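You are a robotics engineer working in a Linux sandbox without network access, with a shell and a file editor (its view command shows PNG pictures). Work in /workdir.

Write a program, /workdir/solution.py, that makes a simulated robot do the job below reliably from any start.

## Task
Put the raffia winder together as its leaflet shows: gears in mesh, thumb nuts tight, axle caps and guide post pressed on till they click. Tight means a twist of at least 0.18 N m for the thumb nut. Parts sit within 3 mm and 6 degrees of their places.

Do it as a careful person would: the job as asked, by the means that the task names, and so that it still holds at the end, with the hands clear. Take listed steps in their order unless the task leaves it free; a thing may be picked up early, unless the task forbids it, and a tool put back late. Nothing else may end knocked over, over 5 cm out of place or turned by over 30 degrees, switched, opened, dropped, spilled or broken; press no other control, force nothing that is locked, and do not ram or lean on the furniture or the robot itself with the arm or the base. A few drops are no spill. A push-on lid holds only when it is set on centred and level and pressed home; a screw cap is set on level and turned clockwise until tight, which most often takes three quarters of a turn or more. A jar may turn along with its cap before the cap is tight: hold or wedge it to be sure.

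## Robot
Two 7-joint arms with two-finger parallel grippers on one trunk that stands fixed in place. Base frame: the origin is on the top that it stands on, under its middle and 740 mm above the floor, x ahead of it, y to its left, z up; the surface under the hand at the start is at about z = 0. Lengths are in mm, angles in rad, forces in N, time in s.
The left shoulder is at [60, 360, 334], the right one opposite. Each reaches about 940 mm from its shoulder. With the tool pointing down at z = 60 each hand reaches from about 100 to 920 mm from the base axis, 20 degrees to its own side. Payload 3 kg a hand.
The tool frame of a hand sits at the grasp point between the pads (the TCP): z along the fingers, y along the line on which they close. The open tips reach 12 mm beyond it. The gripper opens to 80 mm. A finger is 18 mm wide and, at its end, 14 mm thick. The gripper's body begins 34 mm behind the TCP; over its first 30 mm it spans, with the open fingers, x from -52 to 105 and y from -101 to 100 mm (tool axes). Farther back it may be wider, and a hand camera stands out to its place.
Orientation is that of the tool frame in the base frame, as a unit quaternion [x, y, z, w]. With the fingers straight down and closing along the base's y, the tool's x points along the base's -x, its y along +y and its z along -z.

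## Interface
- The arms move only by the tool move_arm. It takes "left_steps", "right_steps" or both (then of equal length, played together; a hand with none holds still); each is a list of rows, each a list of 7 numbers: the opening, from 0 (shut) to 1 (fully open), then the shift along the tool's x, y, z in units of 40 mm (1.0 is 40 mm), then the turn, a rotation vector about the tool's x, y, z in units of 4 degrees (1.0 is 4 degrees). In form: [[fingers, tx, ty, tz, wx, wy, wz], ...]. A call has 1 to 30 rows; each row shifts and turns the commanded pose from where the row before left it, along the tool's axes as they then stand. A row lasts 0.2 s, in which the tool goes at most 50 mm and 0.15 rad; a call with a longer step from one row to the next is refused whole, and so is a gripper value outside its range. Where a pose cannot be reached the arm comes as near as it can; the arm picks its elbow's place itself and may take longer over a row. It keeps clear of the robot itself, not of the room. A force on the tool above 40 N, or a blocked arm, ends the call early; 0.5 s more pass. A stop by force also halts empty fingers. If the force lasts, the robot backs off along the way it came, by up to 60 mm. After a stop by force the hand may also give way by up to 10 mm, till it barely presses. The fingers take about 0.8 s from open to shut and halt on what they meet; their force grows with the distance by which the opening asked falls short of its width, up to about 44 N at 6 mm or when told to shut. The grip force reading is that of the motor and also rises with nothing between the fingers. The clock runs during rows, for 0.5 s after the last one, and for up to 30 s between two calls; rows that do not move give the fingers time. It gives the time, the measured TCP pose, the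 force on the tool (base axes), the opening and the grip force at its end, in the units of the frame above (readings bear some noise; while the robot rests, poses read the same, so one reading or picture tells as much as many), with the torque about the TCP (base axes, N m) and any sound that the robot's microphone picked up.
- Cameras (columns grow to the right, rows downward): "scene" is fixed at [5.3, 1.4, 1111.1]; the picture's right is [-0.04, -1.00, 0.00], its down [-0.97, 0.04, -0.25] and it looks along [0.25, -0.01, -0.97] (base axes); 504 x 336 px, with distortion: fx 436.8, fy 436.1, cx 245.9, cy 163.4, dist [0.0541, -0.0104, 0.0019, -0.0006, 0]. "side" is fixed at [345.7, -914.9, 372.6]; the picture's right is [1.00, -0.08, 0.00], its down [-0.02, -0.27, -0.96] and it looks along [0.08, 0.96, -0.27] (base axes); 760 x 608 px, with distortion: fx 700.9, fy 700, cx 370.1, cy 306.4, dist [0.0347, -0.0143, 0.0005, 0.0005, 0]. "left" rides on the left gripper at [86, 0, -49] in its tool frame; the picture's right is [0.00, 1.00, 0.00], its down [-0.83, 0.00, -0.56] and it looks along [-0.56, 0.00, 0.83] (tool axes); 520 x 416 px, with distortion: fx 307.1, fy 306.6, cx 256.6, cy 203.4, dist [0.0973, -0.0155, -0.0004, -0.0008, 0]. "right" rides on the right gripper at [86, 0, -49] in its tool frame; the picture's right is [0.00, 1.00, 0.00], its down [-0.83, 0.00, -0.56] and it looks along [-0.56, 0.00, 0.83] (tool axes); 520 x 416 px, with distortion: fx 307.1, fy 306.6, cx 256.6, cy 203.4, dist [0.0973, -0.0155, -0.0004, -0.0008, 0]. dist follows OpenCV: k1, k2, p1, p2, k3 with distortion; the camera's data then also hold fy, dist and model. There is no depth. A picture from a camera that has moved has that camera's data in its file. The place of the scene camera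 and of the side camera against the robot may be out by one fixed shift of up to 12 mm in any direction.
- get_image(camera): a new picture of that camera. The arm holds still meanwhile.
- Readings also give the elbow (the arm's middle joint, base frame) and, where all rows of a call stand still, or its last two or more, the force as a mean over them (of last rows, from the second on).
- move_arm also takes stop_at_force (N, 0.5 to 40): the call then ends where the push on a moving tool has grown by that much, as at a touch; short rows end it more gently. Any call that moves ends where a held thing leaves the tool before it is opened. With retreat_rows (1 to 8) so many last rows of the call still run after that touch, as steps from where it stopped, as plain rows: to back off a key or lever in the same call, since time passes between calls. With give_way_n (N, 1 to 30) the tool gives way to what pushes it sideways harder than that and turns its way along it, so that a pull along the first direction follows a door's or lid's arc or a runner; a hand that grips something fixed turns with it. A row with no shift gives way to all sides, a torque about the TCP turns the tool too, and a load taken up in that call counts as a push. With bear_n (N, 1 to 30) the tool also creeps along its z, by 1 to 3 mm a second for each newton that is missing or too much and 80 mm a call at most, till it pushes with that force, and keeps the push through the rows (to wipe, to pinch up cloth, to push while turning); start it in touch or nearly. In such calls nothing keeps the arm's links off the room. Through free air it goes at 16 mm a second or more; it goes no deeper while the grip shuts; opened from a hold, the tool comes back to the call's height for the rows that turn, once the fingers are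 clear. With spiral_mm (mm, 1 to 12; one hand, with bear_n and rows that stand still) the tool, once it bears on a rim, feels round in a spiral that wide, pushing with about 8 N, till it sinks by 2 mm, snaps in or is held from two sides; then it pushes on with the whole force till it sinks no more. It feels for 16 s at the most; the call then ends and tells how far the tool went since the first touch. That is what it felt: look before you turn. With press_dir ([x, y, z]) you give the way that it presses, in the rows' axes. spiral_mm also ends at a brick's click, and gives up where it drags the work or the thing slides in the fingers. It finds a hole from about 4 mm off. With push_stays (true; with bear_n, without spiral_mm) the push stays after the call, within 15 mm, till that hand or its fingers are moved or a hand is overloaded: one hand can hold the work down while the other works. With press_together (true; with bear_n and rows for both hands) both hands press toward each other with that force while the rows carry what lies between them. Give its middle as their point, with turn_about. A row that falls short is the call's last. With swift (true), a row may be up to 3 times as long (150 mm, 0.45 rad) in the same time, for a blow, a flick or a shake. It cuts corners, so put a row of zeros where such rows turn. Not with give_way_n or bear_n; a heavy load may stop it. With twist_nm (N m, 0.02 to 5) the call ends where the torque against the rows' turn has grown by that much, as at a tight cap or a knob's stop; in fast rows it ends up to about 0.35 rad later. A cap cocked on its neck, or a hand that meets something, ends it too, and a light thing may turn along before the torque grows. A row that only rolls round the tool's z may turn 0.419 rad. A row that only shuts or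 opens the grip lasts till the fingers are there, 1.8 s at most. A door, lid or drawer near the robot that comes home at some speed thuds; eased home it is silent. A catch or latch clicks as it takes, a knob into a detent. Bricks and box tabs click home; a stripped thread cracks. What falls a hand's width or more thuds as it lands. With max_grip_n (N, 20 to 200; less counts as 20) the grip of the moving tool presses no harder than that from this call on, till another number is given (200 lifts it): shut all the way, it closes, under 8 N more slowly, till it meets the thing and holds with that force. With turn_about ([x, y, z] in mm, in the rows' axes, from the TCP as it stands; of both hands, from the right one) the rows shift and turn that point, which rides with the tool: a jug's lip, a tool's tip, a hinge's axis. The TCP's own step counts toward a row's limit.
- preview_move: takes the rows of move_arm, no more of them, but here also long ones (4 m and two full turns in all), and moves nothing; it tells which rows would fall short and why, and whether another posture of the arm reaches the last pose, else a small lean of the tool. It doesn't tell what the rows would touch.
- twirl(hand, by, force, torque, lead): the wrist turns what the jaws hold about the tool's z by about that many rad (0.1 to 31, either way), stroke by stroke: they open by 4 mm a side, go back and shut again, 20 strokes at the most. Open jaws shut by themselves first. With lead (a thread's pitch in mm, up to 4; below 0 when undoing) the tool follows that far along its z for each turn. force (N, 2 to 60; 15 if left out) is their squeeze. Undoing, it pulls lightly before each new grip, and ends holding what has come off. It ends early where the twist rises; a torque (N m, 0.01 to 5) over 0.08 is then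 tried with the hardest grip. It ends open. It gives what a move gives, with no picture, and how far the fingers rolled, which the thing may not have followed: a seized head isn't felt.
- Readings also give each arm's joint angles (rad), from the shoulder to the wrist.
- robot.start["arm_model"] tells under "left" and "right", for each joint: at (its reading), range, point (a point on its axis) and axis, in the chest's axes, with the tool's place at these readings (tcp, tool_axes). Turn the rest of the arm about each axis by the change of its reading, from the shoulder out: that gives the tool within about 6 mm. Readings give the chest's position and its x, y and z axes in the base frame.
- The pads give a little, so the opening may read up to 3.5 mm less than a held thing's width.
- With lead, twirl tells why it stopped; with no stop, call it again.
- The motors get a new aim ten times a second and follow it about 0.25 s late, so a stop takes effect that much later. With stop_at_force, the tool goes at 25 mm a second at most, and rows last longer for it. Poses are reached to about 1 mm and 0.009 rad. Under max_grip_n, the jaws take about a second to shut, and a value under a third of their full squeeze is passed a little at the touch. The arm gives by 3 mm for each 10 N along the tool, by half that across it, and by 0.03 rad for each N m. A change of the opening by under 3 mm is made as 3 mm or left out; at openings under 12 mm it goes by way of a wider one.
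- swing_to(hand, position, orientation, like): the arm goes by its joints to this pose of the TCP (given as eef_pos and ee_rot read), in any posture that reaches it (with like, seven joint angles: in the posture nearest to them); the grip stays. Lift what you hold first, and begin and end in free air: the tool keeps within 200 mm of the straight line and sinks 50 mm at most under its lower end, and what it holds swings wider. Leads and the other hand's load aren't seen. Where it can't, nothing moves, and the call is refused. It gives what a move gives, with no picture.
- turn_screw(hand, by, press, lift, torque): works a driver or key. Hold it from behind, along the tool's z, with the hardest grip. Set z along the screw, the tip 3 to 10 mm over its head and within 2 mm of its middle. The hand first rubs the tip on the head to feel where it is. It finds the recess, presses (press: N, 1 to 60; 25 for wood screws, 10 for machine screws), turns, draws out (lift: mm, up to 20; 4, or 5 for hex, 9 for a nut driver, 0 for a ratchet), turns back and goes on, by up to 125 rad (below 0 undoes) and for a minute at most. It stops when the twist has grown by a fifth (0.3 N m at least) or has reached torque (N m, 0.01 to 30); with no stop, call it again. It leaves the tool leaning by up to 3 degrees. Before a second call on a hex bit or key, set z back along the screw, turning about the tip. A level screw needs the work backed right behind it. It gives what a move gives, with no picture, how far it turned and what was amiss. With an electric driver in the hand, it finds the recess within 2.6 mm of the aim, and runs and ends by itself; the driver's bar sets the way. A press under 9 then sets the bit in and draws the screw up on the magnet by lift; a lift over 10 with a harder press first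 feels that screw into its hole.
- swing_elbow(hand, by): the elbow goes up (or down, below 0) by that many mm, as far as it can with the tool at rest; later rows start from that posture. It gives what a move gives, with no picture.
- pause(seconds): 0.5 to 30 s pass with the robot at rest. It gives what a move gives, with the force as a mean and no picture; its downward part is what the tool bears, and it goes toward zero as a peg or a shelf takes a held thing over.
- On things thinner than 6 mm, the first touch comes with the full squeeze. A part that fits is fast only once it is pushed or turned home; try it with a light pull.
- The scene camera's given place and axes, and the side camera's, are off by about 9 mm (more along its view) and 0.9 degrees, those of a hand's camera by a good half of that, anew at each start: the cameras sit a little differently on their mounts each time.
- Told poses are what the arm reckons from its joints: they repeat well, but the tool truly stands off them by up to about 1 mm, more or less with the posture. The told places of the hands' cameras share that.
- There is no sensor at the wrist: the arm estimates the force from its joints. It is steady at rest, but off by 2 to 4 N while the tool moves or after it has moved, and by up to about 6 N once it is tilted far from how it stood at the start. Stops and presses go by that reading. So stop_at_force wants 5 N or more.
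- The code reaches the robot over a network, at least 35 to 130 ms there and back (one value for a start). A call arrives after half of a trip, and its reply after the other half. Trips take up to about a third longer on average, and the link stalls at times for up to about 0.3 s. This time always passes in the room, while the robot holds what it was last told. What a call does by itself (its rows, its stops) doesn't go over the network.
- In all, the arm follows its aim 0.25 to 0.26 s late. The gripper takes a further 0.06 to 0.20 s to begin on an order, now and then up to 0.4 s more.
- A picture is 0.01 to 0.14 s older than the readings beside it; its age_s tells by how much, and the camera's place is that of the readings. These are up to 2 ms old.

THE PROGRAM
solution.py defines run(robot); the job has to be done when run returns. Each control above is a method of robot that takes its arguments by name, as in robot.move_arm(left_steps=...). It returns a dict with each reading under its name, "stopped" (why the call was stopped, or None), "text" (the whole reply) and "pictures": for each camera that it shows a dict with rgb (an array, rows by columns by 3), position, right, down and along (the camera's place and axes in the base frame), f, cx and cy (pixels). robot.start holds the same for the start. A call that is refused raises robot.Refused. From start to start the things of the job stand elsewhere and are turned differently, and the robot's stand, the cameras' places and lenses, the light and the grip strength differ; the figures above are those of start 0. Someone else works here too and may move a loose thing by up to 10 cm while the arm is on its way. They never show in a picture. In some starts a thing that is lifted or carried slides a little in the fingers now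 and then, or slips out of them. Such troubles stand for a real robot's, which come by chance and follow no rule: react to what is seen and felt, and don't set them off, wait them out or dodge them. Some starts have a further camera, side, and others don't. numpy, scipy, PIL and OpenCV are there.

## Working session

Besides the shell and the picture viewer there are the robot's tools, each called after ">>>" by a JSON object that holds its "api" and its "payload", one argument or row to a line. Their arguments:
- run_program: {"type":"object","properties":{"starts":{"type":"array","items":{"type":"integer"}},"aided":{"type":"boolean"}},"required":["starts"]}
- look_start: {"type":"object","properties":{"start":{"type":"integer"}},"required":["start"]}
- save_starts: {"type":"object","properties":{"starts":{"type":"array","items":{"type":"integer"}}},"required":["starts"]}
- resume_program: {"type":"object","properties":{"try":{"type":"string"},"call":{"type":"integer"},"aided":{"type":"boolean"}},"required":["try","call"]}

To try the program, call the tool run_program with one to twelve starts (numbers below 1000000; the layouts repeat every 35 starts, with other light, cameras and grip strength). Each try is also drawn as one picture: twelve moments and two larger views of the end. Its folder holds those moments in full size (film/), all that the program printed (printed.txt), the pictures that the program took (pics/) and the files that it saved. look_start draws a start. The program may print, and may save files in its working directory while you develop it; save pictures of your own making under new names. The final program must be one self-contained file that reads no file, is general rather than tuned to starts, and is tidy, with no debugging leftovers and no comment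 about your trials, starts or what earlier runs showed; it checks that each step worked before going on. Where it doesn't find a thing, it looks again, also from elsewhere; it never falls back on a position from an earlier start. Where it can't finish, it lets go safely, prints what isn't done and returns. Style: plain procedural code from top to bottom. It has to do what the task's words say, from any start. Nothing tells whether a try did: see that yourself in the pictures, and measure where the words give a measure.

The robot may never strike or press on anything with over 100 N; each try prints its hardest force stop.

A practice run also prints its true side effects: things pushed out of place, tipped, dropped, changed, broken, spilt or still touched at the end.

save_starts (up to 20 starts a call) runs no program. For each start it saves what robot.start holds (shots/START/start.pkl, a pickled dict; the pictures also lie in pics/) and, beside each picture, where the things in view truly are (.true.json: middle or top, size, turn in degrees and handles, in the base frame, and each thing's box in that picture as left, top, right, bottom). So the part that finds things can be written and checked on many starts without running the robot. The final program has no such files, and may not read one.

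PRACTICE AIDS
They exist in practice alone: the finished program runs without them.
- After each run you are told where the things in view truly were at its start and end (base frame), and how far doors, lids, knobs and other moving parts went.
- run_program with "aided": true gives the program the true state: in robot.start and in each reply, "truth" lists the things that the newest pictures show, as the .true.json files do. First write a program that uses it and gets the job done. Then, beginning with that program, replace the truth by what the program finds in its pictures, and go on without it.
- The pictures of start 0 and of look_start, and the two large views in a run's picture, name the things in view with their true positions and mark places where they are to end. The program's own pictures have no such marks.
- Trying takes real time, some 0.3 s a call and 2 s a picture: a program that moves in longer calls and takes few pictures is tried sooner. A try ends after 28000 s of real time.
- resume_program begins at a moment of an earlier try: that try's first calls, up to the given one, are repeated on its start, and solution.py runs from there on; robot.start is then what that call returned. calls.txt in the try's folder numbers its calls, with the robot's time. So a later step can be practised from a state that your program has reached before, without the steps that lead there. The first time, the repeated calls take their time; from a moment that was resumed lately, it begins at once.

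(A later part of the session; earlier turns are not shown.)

View /workdir/v/b.png

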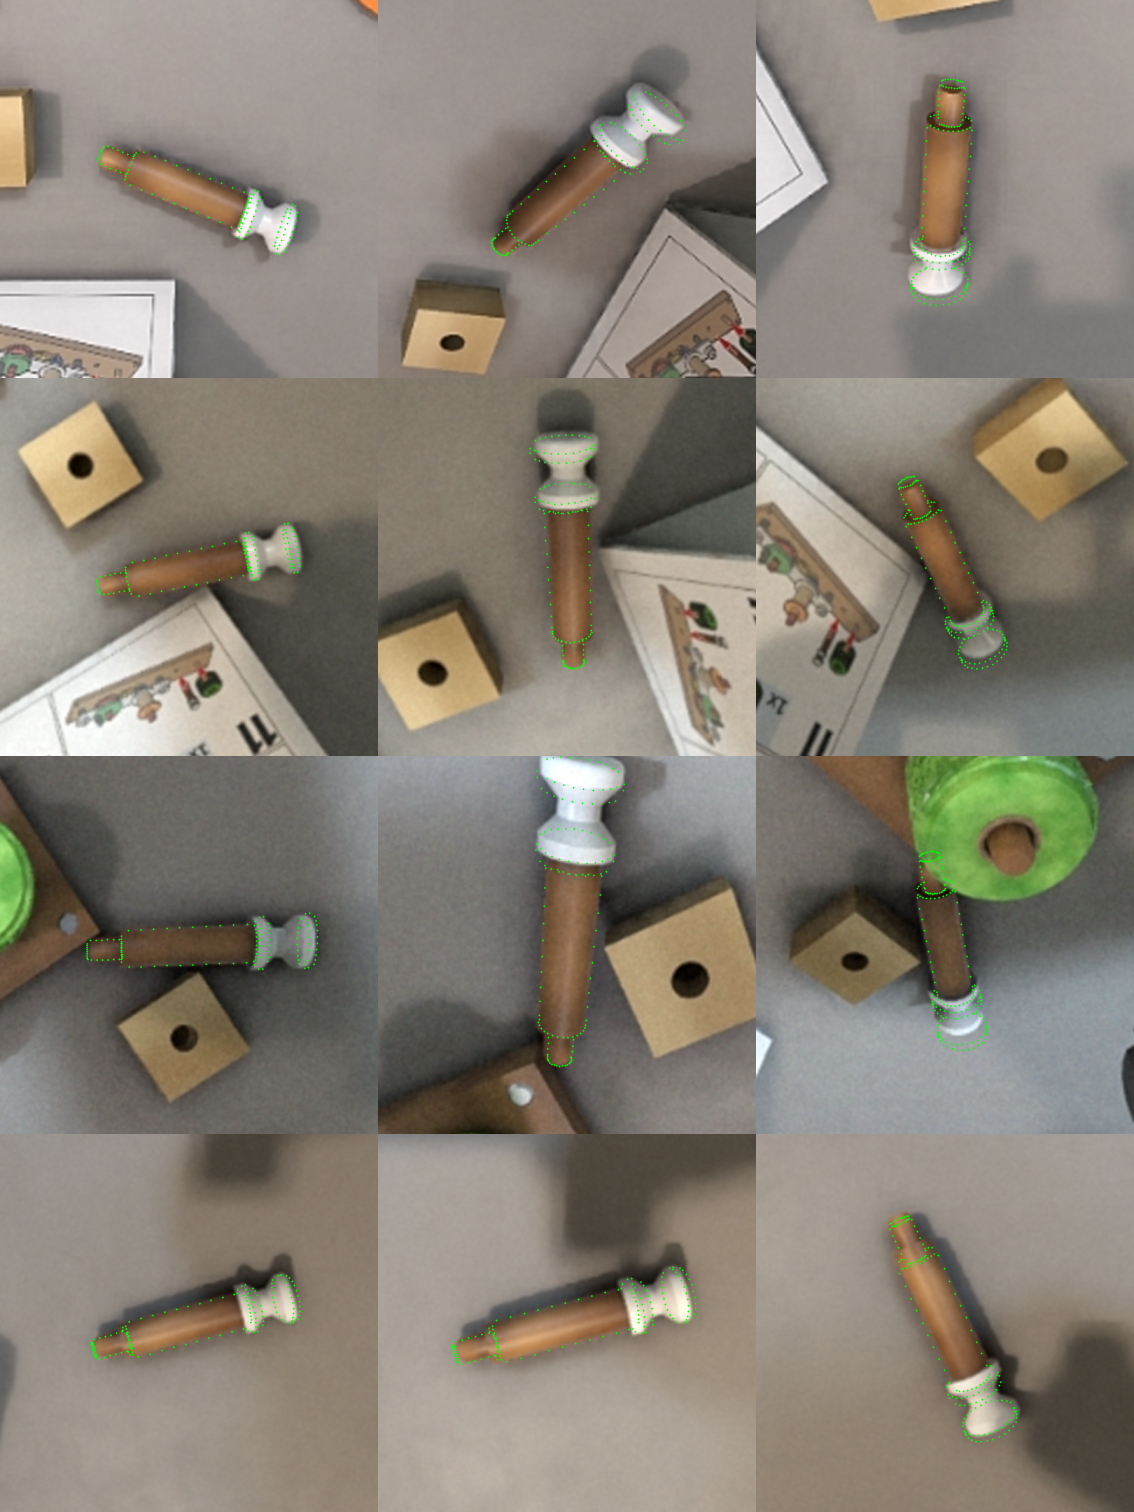

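```bash
cd /workdir; wc -l src/*; cat src/a_head.py src/b_vision.py
```

```text
   336 src/a_head.py
   251 src/b_vision.py
   245 src/c_detect.py
   298 src/d_motion.py
   145 src/e_map.py
   396 src/f_parts.py
   294 src/g_steps.py
  1965 total
"""Puts the raffia winder together in the order of its leaflet.

The base is found in the scene picture, and each hand camera is calibrated on it. The hand cameras
then find the loose parts by their outlines and colours. Every part is looked at again before it is
gripped, in the fingers before it is fitted, and in its place afterwards.

Lengths are in mm and angles in degrees. A pose is a pair of a position and a rotation matrix. The
kit's frame lies on the table under the middle of the base, x toward the leaflet, y along the base.
"""
import functools
import itertools

import cv2
import numpy as np
from scipy.spatial.distance import cdist
from scipy.spatial.transform import Rotation

# ---------------------------------------------------------------------------------------- the kit

WOODEN_PIN, POST_HOLE, NEAR_STUD, TALL_AXLE, SHORT_AXLE, MEDIUM_AXLE, FAR_STUD = 148, 98, 52, -2, -41, -95, -158
PINS = {WOODEN_PIN: (5.4, 78), NEAR_STUD: (2.9, 63), TALL_AXLE: (4, 138), SHORT_AXLE: (4, 45),
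        MEDIUM_AXLE: (4, 83), FAR_STUD: (2.9, 63)}  # place along the base: radius, top
GUARD_REST, POST_STAND, WALL = (115, 0, 12), (100, 190, 0), (390, 0, 0)
HOMES = {'guard': GUARD_REST, 'post': POST_STAND}
ROUND_THE_BASE = [(170, 340, 0), (-150, 370, 0), (-130, 130, 0), (-130, -130, 0), (-150, -370, 0), (170, -340, 0)]

# rounds: (x, y, bottom, top, radius); blocks: (bottom, top, half length, half width);
# rings: (x, y, z, radius), edges that hide nothing; sideways: rings that show only when the part lies;
# socket: (z, half side) of a square hole;
# teeth: their number; period: the smallest turn after which the thing looks the same;
# hold: (width, height of the fingertips) for the grip; lies: the tilts at which it may rest after a fall.
SHAPES = {
    'base': dict(blocks=[(0, 18, 42, 185)], rounds=[(0, y, 18, top - 3, r) for y, (r, top) in PINS.items()],
                 rings=[(0, POST_HOLE, 18, 5)] + [(x, y, 18.3, 3.5) for x in (-32, 32) for y in (-176, 176)]),
    'wall': dict(blocks=[(0, 700, 1, 1000)]),
    'stand': dict(blocks=[(0, 16, 20, 20)]),
    'rest': dict(blocks=[(0, 12, 26, 5)]),
    'tie': dict(blocks=[(0, 4, 5, 75)]),
    'mast': dict(rounds=[(0, 0, 0, 85, 50)] + [(-0.2 * z, 0, 104 + z, 144 + z, 20) for z in range(0, 480, 40)],
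                 blocks=[(84, 104, 76, 28)]),
    'pedestal': dict(rounds=[(0, 0, 0, 140, 72), (0, 0, 140, 640, 62), (-50, 0, 0, 90, 90)]),
    'guard': dict(blocks=[(0, 5, 22, 120)], period=360, hold=(44, 1),
                  rings=[(0, 105, 5, 3.2), (0, 51, 5, 11.5), (0, -42, 5, 11.5), (0, -105, 5, 3.2)]),
    'post': dict(rounds=[(0, 0, 18, 72, 7.9), (0, 0, 73, 76.3, 10.7), (0, 0, 90.5, 93.5, 11), (0, 0, 3, 18, 4.3)],
                 hold=(22, 76), lies=(87.2,)),
    'large gear': dict(teeth=20, rounds=[(0, 0, 9.4, 24.4, 10.3)], blocks=[(24.4, 37.8, 7.05, 7.05)],
                       rings=[(0, 0, 39.7, 4.1), (0, 0, 0, 4.2)], period=90, hold=(20.6, 14), lies=(131, 180)),
    'middle gear': dict(teeth=16, rounds=[(0, 0, 9.4, 16.8, 10.4)], rings=[(0, 0, 16.8, 4.2), (0, 0, 0, 4.2)],
                        period=22.5, hold=(20.6, 10.9), lies=(180,)),
    'small gear': dict(teeth=10, rounds=[(0, 0, 9.4, 24.4, 10.3)], blocks=[(24.4, 37.8, 7.05, 7.05)],
                       rings=[(0, 0, 39.7, 4.1), (0, 0, 0, 4.2)], period=180, hold=(20.6, 14), lies=(109,)),
    'wheel': dict(rounds=[(0, 0, 0, 9.8, 35.9), (27.1, 0, 9.8, 38, 6.7)], socket=(9.8, 7.23),
                  period=360, hold=(72, 2), lies=(-153,)),
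    'flange': dict(rounds=[(0, 0, 0, 4, 27.9), (0, 0, 4, 15.9, 10.8)], rings=[(0, 0, z, 4.35) for z in (0, 15.9)],
                   hold=(21.6, 6), lies=(180,)),
    'spool': dict(rounds=[(0, 0, 5, 45, 25.2)], rings=[(0, 0, 49, 22.4), (0, 0, 49.8, 7.2), (0, 0, 0, 7.2)],
                  hold=(51, 30), lies=(90,)),
    'reel': dict(rounds=[(0, 0, 0, 4.6, 28), (0, 0, 4.6, 50.2, 14)], rings=[(0, 0, 52.5, 12.2), (0, 0, 52.5, 4.3)],
                 hold=(28, 44), lies=(107, 180)),
    'core': dict(rounds=[(0, 0, 0, 47.5, 17.75)], rings=[(0, 0, z, 14.4) for z in (0, 47.5)], hold=(36, 38),
                 lies=(90,)),
    'pillar': dict(rounds=[(0, 0, 0, 27.9, 8.9)], rings=[(0, 0, z, 3.35) for z in (0, 27.9)], hold=(18, 12),
                   lies=(90,)),
    'cap': dict(rounds=[(0, 0, 0, 15.7, 9.1)], rings=[(0, 0, 0, 4)], sideways=[(0, 0, 12, 9.1), (0, 0, 19, 4.5)],
                hold=(18.2, 2.5), lies=(90, 150, 180)),
    'bush': dict(rounds=[(0, 0, 0, 9.3, 9.3)], rings=[(0, 0, z, 4.25) for z in (0, 9.3)], hold=(18.6, 1.7),
                 lies=(90,)),
    'nut': dict(rounds=[(0, 0, 4, 13.6, 12.6), (0, 0, 0, 4, 6.8)], rings=[(0, 0, z, 3.1) for z in (0, 13.6)],
                hold=(25.5, 2), lies=(90, 180)),
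}
LOOSE = {'large gear': 1, 'middle gear': 1, 'small gear': 1, 'wheel': 1, 'flange': 1, 'spool': 1, 'reel': 1,
         'core': 1, 'pillar': 2, 'cap': 2, 'bush': 3, 'nut': 2}
# Hue and least saturation against the table's colour; the grey parts have limits of lightness instead.
HUES = {'large gear': (-2, 0.3), 'cap': (-2, 0.3), 'flange': (-45, 0.3), 'post': (-50, 0.3), 'core': (-63, 0.08),
        'bush': (-78, 0.3), 'middle gear': (-85, 0.3), 'spool': (-119, 0.3), 'wheel': (-145, 0.3),
        'small gear': (122, 0.3)}
GREYS = {'pillar': (-3, -0.2), 'nut': (-0.7, 3), 'reel': (-0.6, 3)}
SOFT, PRESSED, EITHER_WAY_UP = ('core', 'spool'), ('cap', 'post'), ('bush', 'pillar', 'core', 'spool')
FLAT_TOPS = {'base': 18, 'guard': 5, 'large gear': 9.4, 'wheel': 9.8}
POST_HEAD = 83
POST_HOLDS = (POST_HEAD, 11), (57, 7.9), (29, 7.9)  # where the fallen post can be held, and its radius there
# Points (along, aside) on and round the post's shaft, and on and round its head, with their colour and sign.
POST_MARKS = [(0, 1, [(5, 2), (13, 2), *itertools.product((22, 34, 46, 58, 68), (2, 6))]),
              (0, -1, [(5, 7), (13, 7), *itertools.product((22, 34, 46, 58, 68), [10])]),
              (1, 1, [(75, 2), (75, 8), (83, 3), (88, 3), (91, 2), (91, 8)]),
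              (1, -1, [(69, 5), (75, 14), (83, 11), (91, 14), (99, 3), (99, 8)])]
TIGHT = 0.3  # N m, the twist that a thumb nut is given
DOUBTFUL, SURE = 0.4, 0.5  # scores of a sighting
CELL = 1.25  # of a map of the table
LEAFLET_SLOPE = np.array([0.48, 0, 0.877])

# -------------------------------------------------------------------------------------- the robot

HANDS = ('left', 'right')
SIDE = {'left': 1, 'right': -1}
SHOULDER = {hand: np.array([60, 360.0 * SIDE[hand], 334]) for hand in HANDS}
CAMERA_PLACE, CAMERA_LOOK = np.array([86, 0, -49.0]), np.array([-0.56, 0, 0.83])
SPANS = 215, 705  # least and greatest distance of the wrist from the shoulder
WRIST_MIDDLE, WRIST_RANGE = -45, 150  # the left tool's yaw from its bearing; the right one is mirrored
UP = np.array([0, 0, 1.0])
TIPS = 12.3
PALM_ROOM = 28  # how far a pin may stand up between the fingers, from the TCP
ALL_TILTS = (-28, -15, 0, 12, 25, 35, 45, 53)
END_TILTS = (-28, -20, 0, 25, 45, 55, 62, 70)  # for leaving a fallen part
ONLY_SLID = 12  # a part that lies farther off the fingers' middle is not lifted
GOOD_PLAN = 6

# Boxes in the tool frame, (x from, x to, y from, y to, front end in z); all reach back to the wrist.
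# The fingers' y counts from the pad's face.
FINGER_BOXES = np.array([[-9, 9, 0, 15, TIPS], [-10, 10, 8, 17, -3], [-10, 10, 8, 20, -6], [-11, 11, 8, 25, -11],
                         [-11, 11, 8, 30, -18]])
# The ends of the edges that a finger shows to the hand's camera.
FINGER_EDGES = [((8.3, 1.5, 10), (8.5, 13.3, 10.1)), ((8.8, 9.3, 9), (8.9, 9.3, -4.5)),
                ((8.8, 14.3, 7.5), (8.8, 14.3, -4.5)), ((7.5, 7.9, -5.9), (-7.5, 7.9, -5.9)),
                ((-8.7, 1, -5.4), (-8.7, 7.5, -5.5)), ((-8.7, 0, 0.5), (-8.7, 0, -4.5))]
BODY_BOXES = np.array([[-21, 21, -94, 94, -34], [-21, 21, -102, 102, -44], [-53, -21, -17, 17, -45],
                       [21, 40, -6, 6, -83], [40, 56, -6, 6, -77], [56, 72, -6, 6, -70], [72, 108, -15, 15, -44],
                       [-26, 26, -102, 102, -90], [-45, 45, -45, 45, -100], [-70, 70, -70, 70, -125]], float)

state = {}


class Trouble(Exception):
    """A step cannot be finished."""


class Slip(Trouble):
    """A part has left the fingers."""


# --------------------------------------------------------------------------------------- geometry

def unit(v):
    return v / np.maximum(np.linalg.norm(v, axis=-1, keepdims=True), 1e-9)


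def wrap(angle, period=360):
    return (angle + period / 2) % period - period / 2


def turn(x=0, y=0, z=0):
    """The rotation matrix of a rotation vector."""
    return cv2.Rodrigues(np.radians([x, y, z]).astype(float))[0]


def turn_vector(rotation):
    return np.degrees(Rotation.from_matrix(rotation).as_rotvec())


def yaw_of(rotation):
    return np.degrees(np.arctan2(rotation[1, 0] - rotation[0, 1], rotation[0, 0] + rotation[1, 1]))


def placed(pose, points):
    return np.asarray(points, float) @ pose[1].T + pose[0]


def local(pose, points):
    return (np.asarray(points, float) - pose[0]) @ pose[1]


def compose(outer, inner):
    return placed(outer, inner[0]), outer[1] @ inner[1]


def inverse(pose):
    return -pose[0] @ pose[1], pose[1].T


def upright(position, yaw=0):
    return np.array(position, float), turn(z=yaw)


def shifted(pose, shift):
    return pose[0] + shift, pose[1]


def mesh(*axes):
    """All combinations of the values along the axes, one to a row."""
    return np.stack(np.meshgrid(*axes, indexing='ij'), -1).reshape(-1, len(axes)).astype(float)


def ring(x, y, z, radius, count=28):
    """Points on a level circle, and the directions of the circle there."""
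    angles = (np.arange(count) + 0.5) * 2 * np.pi / count
    out = np.stack([np.cos(angles), np.sin(angles), 0 * angles], 1)
    return [x, y, z] + radius * out, np.cross(UP, out)


def line(start, end, count):
    start, end = np.array(start, float), np.array(end, float)
    share = (np.arange(count)[:, None] + 0.5) / count
    return start + share * (end - start), np.tile(unit(end - start), (count, 1))


def rectangle(z, half_x, half_y):
    corners = [(half_x, half_y, z), (-half_x, half_y, z), (-half_x, -half_y, z), (half_x, -half_y, z)]
    counts = [int(4 + half / 5) for half in (half_x, half_y, half_x, half_y)]
    return [line(corners[i], corners[(i + 1) % 4], counts[i]) for i in range(4)]


def join(pieces):
    return np.vstack([piece[0] for piece in pieces]), np.vstack([piece[1] for piece in pieces])


def tooth_outline(teeth, z):
    pitch = 1.5 * teeth
    flank = [(pitch - 3.6, 2.3), (pitch, 2.2), (pitch + 2.7, 0.96)]
    tooth = [(r, -half / r) for r, half in flank] + [(r, half / r) for r, half in flank[::-1]]
    corners = np.array([[r * np.cos(a + k * 2 * np.pi / teeth), r * np.sin(a + k * 2 * np.pi / teeth), z]
                        for k in range(teeth) for r, a in tooth])
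    following = np.roll(corners, -1, 0)
    return (corners + following) / 2, unit(following - corners)


def solids(kind, teeth_by=2.7):
    """The cylinders of a thing; a gear's disc reaches that far beyond its pitch circle."""
    shape = SHAPES[kind]
    disc = [(0, 0, 0, 9.4, 1.5 * shape['teeth'] + teeth_by)] if 'teeth' in shape else []
    return disc + shape.get('rounds', [])


@functools.cache
def radius_of(kind):
    return max([np.hypot(x, y) + r for x, y, _, _, r in solids(kind)]
               + [np.hypot(*block[2:]) for block in SHAPES[kind].get('blocks', [])])


@functools.cache
def height_of(kind):
    shape = SHAPES[kind]
    return max([solid[3] for solid in solids(kind)] + [block[1] for block in shape.get('blocks', [])]
               + [mark[2] for mark in shape.get('rings', []) + shape.get('sideways', [])])


def middle_of(kind, pose):
    return placed(pose, [0, 0, height_of(kind) / 2])


def half_length(kind, pose):
    """The way from a part's middle to its end."""
    return pose[1][:, 1] * SHAPES[kind]['blocks'][0][3] if kind == 'guard' else pose[1][:, 2] * height_of(kind) / 2


def bottom_of(kind, pose):
    """The height of a part's lowest point."""
    up = pose[1][2]
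    ends = [up @ [x, y, z] - r * np.hypot(*up[:2]) for x, y, *span, r in solids(kind) for z in span]
    ends += [up[2] * z - np.abs(up[:2]) @ block[2:] for block in SHAPES[kind].get('blocks', []) for z in block[:2]]
    return pose[0][2] + min(0, up[2] * height_of(kind), *ends)


def lean_of(kind, pose):
    """By how much a part would have to be turned to stand the right way up."""
    rise = abs(pose[1][2, 2]) if kind in EITHER_WAY_UP else pose[1][2, 2]
    return np.degrees(np.arccos(np.clip(rise, -1, 1)))


def resting(kind, place, axes):
    """The pose of a part that is turned so and lies on a level surface, its middle over the place."""
    pose = place - axes[:, 2] * height_of(kind) / 2, axes
    return shifted(pose, UP * (place[2] - bottom_of(kind, pose)))


def beside(kind, pose, points):
    """How far the points lie beside a thing, seen from above."""
    if kind in ('base', 'guard'):
        beyond = np.abs(local(pose, points)[..., :2]) - SHAPES[kind]['blocks'][0][2:]
        return np.linalg.norm(np.maximum(beyond, 0), axis=-1)
    reach = np.hypot(radius_of(kind), np.hypot(*pose[1][2, :2]) * height_of(kind) / 2)
    return np.maximum(np.linalg.norm((points - middle_of(kind, pose))[..., :2], axis=-1) - reach, 0)


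def behind_box(points, eye, low, high):
    """Which points a box hides from the eye."""
    ray = eye - points
    ray[np.abs(ray) < 1e-9] = 1e-9
    a, b = (low - points) / ray, (high - points) / ray
    return np.maximum(np.minimum(a, b).max(1), 0) < np.minimum(np.maximum(a, b).min(1), 1)


def behind_shape(kind, points, eye, grow=-0.3):
    """Which points a thing hides from the eye, all in the thing's own frame."""
    hidden = np.zeros(len(points), bool)
    ray = eye - points
    rise = np.where(np.abs(ray[:, 2]) < 1e-9, 1e-9, ray[:, 2])
    for x, y, bottom, top, radius in solids(kind, 2.7 if grow > 0 else -3.6):
        a, b = (bottom - grow - points[:, 2]) / rise, (top - 0.3 - points[:, 2]) / rise
        enter, leave = np.maximum(np.minimum(a, b), 0), np.minimum(np.maximum(a, b), 1)
        out = points[:, :2] - [x, y]
        nearest = np.clip(-(out * ray[:, :2]).sum(1) / ((ray[:, :2] ** 2).sum(1) + 1e-9), enter, leave)
        hidden |= (enter < leave) & (np.hypot(*(out + nearest[:, None] * ray[:, :2]).T) < radius + grow)
    for bottom, top, half_x, half_y in SHAPES[kind].get('blocks', []):
        hidden |= behind_box(points, eye, np.array([-half_x, -half_y, bottom]) - grow,
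                             np.array([half_x + grow, half_y + grow, top - 0.3]))
    return hidden


def stripes(kind, eye):
    """Points on the round sides that face the eye. The shading there runs along the axis."""
    _, _, bottom, top, radius = solids(kind)[0]
    angles = np.arctan2(eye[1], eye[0]) + np.linspace(-0.9, 0.9, 9)
< truncated lines 312-327 >
...d = eye[:2] - [x, y]
        spread = np.arccos(min(radius / max(np.linalg.norm(toward), 1e-9), 1))
        for angle in np.arctan2(toward[1], toward[0]) + np.array([-spread, spread]):
            foot = [x + radius * np.cos(angle), y + radius * np.sin(angle)]
            pieces.append(line([*foot, bottom], [*foot, top], int(min(1 + (top - bottom) / 3, 10))))
    for bottom, top, half_x, half_y in shape.get('blocks', []):
        pieces += rectangle(top, half_x, half_y)
    if 'socket' in shape:
        pieces += rectangle(*shape['socket'], shape['socket'][1])
    if 'teeth' in shape:
        for z, facing in ((9.4, eye[2] > 9.4), (0, eye[2] < 0)):
            points, directions = tooth_outline(shape['teeth'], z)
            shown = facing | ((np.cross(directions, UP) * unit((eye - points) * [1, 1, 0])).sum(1) > 0.6)
            pieces.append((points[shown], directions[shown]))
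    points, directions = join(pieces)
    end_on = np.abs((directions * unit(eye - points))[:, :2].sum(1)) > 0.85
    shown = ~behind_shape(kind, points, eye) & ~end_on
    return points[shown], directions[shown]


# --------------------------------------------------------------------------------------- pictures

def make_view(picture, tool=None, opening=80):
    """A picture with its camera's data, its edges, and the hand that took it."""
    rgb = picture['rgb'].astype(np.float32)
    tones = cv2.GaussianBlur(16 * np.sqrt(rgb + 8), (0, 0), 0.7)
    logs = np.log(cv2.GaussianBlur(rgb, (0, 0), 1.0) + 6)
    tints = np.dstack([logs[..., 0] - logs[..., 1], logs[..., 2] - logs[..., 1], logs.mean(2)])
    tints -= np.median(tints[(np.hypot(tints[..., 0], tints[..., 1]) < 0.35) & (tints[..., 2] > 4)], 0)
    axes = Rotation.from_matrix(np.array([picture['right'], picture['down'], picture['along']]).T).as_matrix()
    told = np.array(picture['position'], float), axes
    lens = picture['f'], picture.get('fy', picture['f']), picture['cx'], picture['cy'], *picture['dist']
    return dict(tones=tones, grain=cv2.GaussianBlur(grain(tones), (0, 0), 1.0), tints=tints, told=told, camera=told,
                lens=lens, tool=tool, opening=opening)


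def grain(tones):
    """The direction of the edges at each pixel, as a doubled angle whose length tells how distinct it is."""
    across, down = (cv2.Sobel(tones, cv2.CV_32F, *order, scale=1 / 8) for order in ((1, 0), (0, 1)))
    a, b, c = (across * across).mean(2), (down * down).mean(2), (across * down).mean(2)
    return np.dstack([a - b, 2 * c]) / (a + b + 4)[..., None]


def corrected(view, fix):
    """The view with its camera shifted and turned on its mount."""
    return dict(view, camera=compose(view['told'], (fix[:3], turn(*fix[3:6]))))


def project(view, points):
    seen = local(view['camera'], points)
    f, fy, cx, cy, k1, k2, p1, p2, k3 = view['lens']
    depth = np.maximum(seen[..., 2], 1e-3)
    x, y = np.clip(seen[..., 0] / depth, -1.3, 1.3), np.clip(seen[..., 1] / depth, -1.3, 1.3)
    r2 = x * x + y * y
    bulge = 1 + r2 * (k1 + r2 * (k2 + r2 * k3))
    return np.stack([f * (x * bulge + 2 * p1 * x * y + p2 * (r2 + 2 * x * x)) + cx,
                     fy * (y * bulge + p1 * (r2 + 2 * y * y) + 2 * p2 * x * y) + cy], -1)


def sample(image, pixels, mode=cv2.INTER_LINEAR):
    """The image's values at a table of pixels."""
    values = cv2.remap(image, pixels.astype(np.float32), None, mode, borderMode=cv2.BORDER_REPLICATE)
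    return values.reshape(*pixels.shape[:2], -1)


def in_frame(view, pixels, margin=3):
    size = np.array(view['tones'].shape[1::-1])
    return ((pixels > margin) & (pixels < size - 1 - margin)).all(-1)


def in_sight(view, points, others=(), margin=1):
    """Which points lie in the picture, hidden neither by the fingers nor by the other things."""
    eye = view['camera'][0]
    shown = in_frame(view, project(view, points))
    if view['tool']:
        for mirror in ([1, 1, 1], [1, -1, 1]):
            pad = [0, view['opening'] / 2, 0]
            seen, origin = (local(view['tool'], p) * mirror - pad for p in (points, eye))
            for x0, x1, y0, y1, front in FINGER_BOXES:
                shown &= ~behind_box(seen, origin, np.array([x0, y0, -40]) - margin, np.array([x1, y1, front]) + margin)
    for other in others:
        seen, origin = local(other['pose'], points), local(other['pose'], eye)
        if other['kind'] == 'leaflet':
            slab = upright([0, 0, 0])[0], turn(y=np.degrees(np.arcsin(LEAFLET_SLOPE[0])))
            shown &= ~behind_box(local(slab, seen), local(slab, origin), [-5, -215, 0], [30, 215, 310])
        else:
            shown &= ~behind_shape(other['kind'], seen, origin, margin)
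    return shown


def edges_in(view, kind, pose, others=(), shading=False):
    """The edges of a thing that the view should show, in its own frame, and their share of all its edges."""
    eye, lying = local(pose, view['camera'][0]), bool(kind in LOOSE and abs(pose[1][2, 2]) < 0.95)
    points, directions = outline(kind, eye, lying)
    if shading and lying and np.hypot(*eye[:2]) > 0.6 * abs(eye[2]):
        points, directions = join([(points, directions), stripes(kind, eye)])
    shown = in_sight(view, placed(pose, points), others)
    return points[shown], directions[shown], shown.mean()


def edge_match(view, points, directions):
    """For rows of points: how well the picture's edges run along the given directions, up to 1."""
    pixels = project(view, points)
    along = unit(project(view, points + 0.2 * directions) - pixels)
    found = sample(view['grain'], pixels)
    match = found[..., 0] * (along[..., 1] ** 2 - along[..., 0] ** 2) - 2 * found[..., 1] * along.prod(-1)
    return (match * in_frame(view, pixels)).mean(-1)


def edge_gaps(view, points, directions, reach):
    """For each point: its pixel, the normal there, how far along it the picture's edge lies, and a weight."""
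    pixels = project(view, points)
    along = unit(project(view, points + 0.2 * directions) - pixels)
    normals = along[:, ::-1] * [1, -1]
    steps = np.arange(-reach - 1, reach + 1.01, 0.5)
    cuts = pixels[:, None] + steps[:, None] * normals[:, None]
    profile = sum(sample(view['tones'], cuts + k * along[:, None], cv2.INTER_CUBIC) for k in (-1, 0, 1)) / 3
    slope = np.sqrt(((profile[:, 2:] - profile[:, :-2]) ** 2).mean(2))
    steps, before, middle, after = steps[2:-2], slope[:, :-2], slope[:, 1:-1], slope[:, 2:]
    peaks = (middle >= after) & (middle > before)
    best = np.argmax(peaks * np.sqrt(middle) * np.exp(-(steps / reach) ** 2), 1)
    a, b, c = (values[np.arange(len(points)), best] for values in (before, middle, after))
    gaps = steps[best] + 0.25 * np.clip((a - c) / np.minimum(a - 2 * b + c, -1e-6), -1, 1)
    return pixels, normals, gaps, 4 * peaks.any(1) * b * b / (b * b + 16) / (1 + (gaps / (0.35 * reach)) ** 2)


def nudged(pose, change, frame=np.eye(3)):
    """The pose shifted and turned in place, along and about the axes of the frame."""
    return pose[0] + frame @ change[:3], turn(*(frame @ change[3:])) @ pose[1]


def search_pose(views, kind, pose, shifts, yaws=(0,), others=()):
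    """The best of the shifted and turned poses, with its match."""
    best = pose, -1
    for yaw in yaws:
        trial = pose[0], pose[1] @ turn(z=yaw)
        total, weight = np.zeros(len(shifts)), 1e-9
        for view in views:
            points, directions, share = edges_in(view, kind, trial, others, shading=True)
            if len(points) >= 8:
                total += share * edge_match(view, placed(trial, points) + shifts[:, None], directions @ trial[1].T)
                weight += share
        if total.max() / weight > best[1]:
            best = shifted(trial, shifts[total.argmax()]), total.max() / weight
    return best


def fit_pose(views, kind, pose, freedom, others=(), frame=np.eye(3), reaches=(3, 2.5, 2, 2)):
    """Draws a thing's outline onto the edges in the views; freedom tells how far it may shift and turn."""
    change, stiffness = np.zeros(6), 1 / np.maximum(freedom, 1e-3) ** 2
    for reach in reaches:
        normal, pull = np.diag(stiffness), -stiffness * change
        trial = nudged(pose, change, frame)
        for view in views:
            points, directions, _ = edges_in(view, kind, trial, others)
            if len(points) < 8:
                continue
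            pixels, normals, gaps, weights = edge_gaps(view, placed(trial, points), directions @ trial[1].T, reach)
            slopes = np.stack([((project(view, placed(nudged(trial, step, frame), points)) - pixels) * normals).sum(1)
                               for step in 0.01 * np.eye(6)], 1) / 0.01
            normal += slopes.T @ (slopes * weights[:, None])
            pull += slopes.T @ (weights * gaps)
        change += np.linalg.solve(normal, pull)
    return search_pose(views, kind, nudged(pose, change, frame), np.zeros((1, 3)), others=others)


def flatten(view, image, xs, ys, z):
    """The image as it lies on a level plane, rows along x and columns along y, and where it is known."""
    pixels = project(view, mesh(xs, ys, [z]).reshape(len(xs), len(ys), 3))
    return sample(image, pixels), in_frame(view, pixels)


# ------------------------------------------------------------- the base, the cameras, the leaflet

def woodiness(view):
    warmth = view['tints'][..., 0] - view['tints'][..., 1]
    return np.clip((warmth - np.percentile(warmth, 25) - 0.3) / 0.3, 0, 1).astype(np.float32)


def find_base(views, middle, reach, yaws, cell=4):
    """The pose and match of the wooden bar of the base's size that stands out best."""
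    steps = np.arange(-reach - 220, reach + 221, cell)
    xs, ys = middle[0] + steps, middle[1] + steps
    flats = [flatten(view, woodiness(view), xs, ys, 12) for view in views]
    wood = sum(flat[..., 0] * known for flat, known in flats) / np.maximum(sum(known for _, known in flats), 1)
    offsets = mesh(*[np.arange(-220, 221, cell)] * 2, [0])
    best = None, -1
    for yaw in yaws:
        beyond = (np.abs(offsets @ turn(z=yaw))[:, :2] - [43, 186]).max(1)
        bar, border = np.clip(0.5 - beyond / cell, 0, 1), np.clip(0.5 - (np.abs(beyond - 12) - 12) / cell, 0, 1)
        pattern = (bar / bar.sum() - border / border.sum()).reshape(int(len(offsets) ** 0.5), -1)
        match = cv2.matchTemplate(wood.astype(np.float32), pattern.astype(np.float32), cv2.TM_CCORR)
        if match.max() > best[1]:
            row, column = np.unravel_index(match.argmax(), match.shape)
            best = upright([xs[row] + 220, ys[column] + 220, 0], yaw), match.max()
    return best


def softened(view, blur):
    return dict(view, grain=cv2.GaussianBlur(view['grain'], (0, 0), blur))


def on_fingers(view, lines):
    """Points and directions along the given lines of both fingers, in the base frame."""
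    points, directions = join([line(*ends, 8) for ends in lines])
    points = points + [0, view['opening'] / 2, 0]
    points, directions = join([(points, directions), (points * [1, -1, 1], directions * [1, -1, 1])])
    return placed(view['tool'], points), directions @ view['tool'][1].T


def camera_shift(views):
    """Roughly how far a hand's camera is shifted on its mount, by the fingers' edges, dark pads and light backs."""
    view = softened(dict(views[0], grain=np.mean([view['grain'] for view in views], 0)), 1.5)
    light = np.mean([view['tints'][..., 2] for view in views], 0)
    points, directions = on_fingers(view, FINGER_EDGES)
    pad, back = (on_fingers(view, [((8.8, y, 8), (8.8, y, 0))])[0] for y in (7, 11.8))
    layers, matches = [mesh(range(-18, 19), range(-18, 19), [depth]) for depth in range(-24, 25)], []
    for shifts in layers:
        shifts = (shifts @ view['told'][1].T)[:, None]
        contrast = sample(light, project(view, back - shifts)) - sample(light, project(view, pad - shifts))
        matches.append(edge_match(view, points - shifts, directions) + np.clip(contrast, -0.5, 0.5).mean((1, 2)))
    return np.vstack(layers)[np.argmax(matches)]


def calibrate(views, kit):
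    """How a hand's camera sits on its mount and where that hand finds the kit, with the outline's match."""
    spread = np.array([6, 6, 9, 0.6, 0.6, 0.6, 8, 8, 2])
    values = np.append(camera_shift(views), np.zeros(6))
    kit, _ = search_pose([softened(corrected(view, values), 2) for view in views], 'base', kit,
                         mesh(range(-24, 25, 2), range(-24, 25, 2), [0]), np.arange(-4, 4.1, 0.5))

    def kit_at(guess):
        return nudged(kit, np.array([guess[6], guess[7], 0, 0, 0, guess[8]]))

    def equations(view, points_at, directions, reach, shown):
        pixels, normals, gaps, weights = edge_gaps(corrected(view, values), points_at(values), directions, reach)
        slopes = np.stack([((project(corrected(view, guess), points_at(guess)) - pixels) * normals).sum(1)
                           for guess in values + 0.01 * np.eye(9)], 1) / 0.01
        return slopes.T @ (slopes * (weights * shown)[:, None]), slopes.T @ (weights * shown * gaps)

    for reach in (6, 6, 5, 4, 3, 3, 2, 2):
        normal, pull, pose = np.diag(1 / spread ** 2), -values / spread ** 2, kit_at(values)
        for view in views:
            seen = corrected(view, values)
            eye = local(pose, seen['camera'][0])
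            guard = outline('guard', eye - GUARD_REST)
            points, directions = join([outline('base', eye), (guard[0] + GUARD_REST, guard[1])])
            own, own_pull = equations(view, lambda guess: placed(kit_at(guess), points), directions @ pose[1].T,
                                      reach, in_sight(seen, placed(pose, points), margin=3))
            points, directions = on_fingers(view, FINGER_EDGES)
            fingers, fingers_pull = equations(view, lambda guess: points, directions, reach,
                                              in_frame(view, project(seen, points)) / len(views))
            # Each view's told pose has a small error of its own, which is eliminated here.
            share = own[:, :6] @ np.linalg.inv(own[:6, :6] + np.diag(1 / np.repeat([0.5, 0.08], 3) ** 2))
            normal += own - share @ own[:6] + fingers
            pull += own_pull - share @ own_pull[:6] + fingers_pull
        values += np.linalg.solve(normal, pull)
    match = search_pose([corrected(view, values) for view in views], 'base', kit_at(values), np.zeros((1, 3)))[1]
    return values[:6], kit_at(values), match


def find_leaflet(views, kit):
    """The pose of the leaflet behind the base, by its edges and the lines between its pictures."""
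    pose = compose(kit, upright([170, 0, 0]))
    blurred = [softened(view, 1.5) for view in views]
    pose, _ = search_pose(blurred, 'leaflet', pose, mesh(range(-36, 40, 3), range(-75, 76, 3), [0]) @ kit[1].T,
                          np.arange(-6, 6.1, 1))
    pose, _ = search_pose(views, 'leaflet', pose, mesh(range(-3, 4), range(-3, 4), [0]), np.arange(-1, 1.1, 0.25))
    return shifted(pose, kit[1][:, 0] * max(0, GUARD_REST[0] + 43 - local(kit, pose[0])[0]))
```

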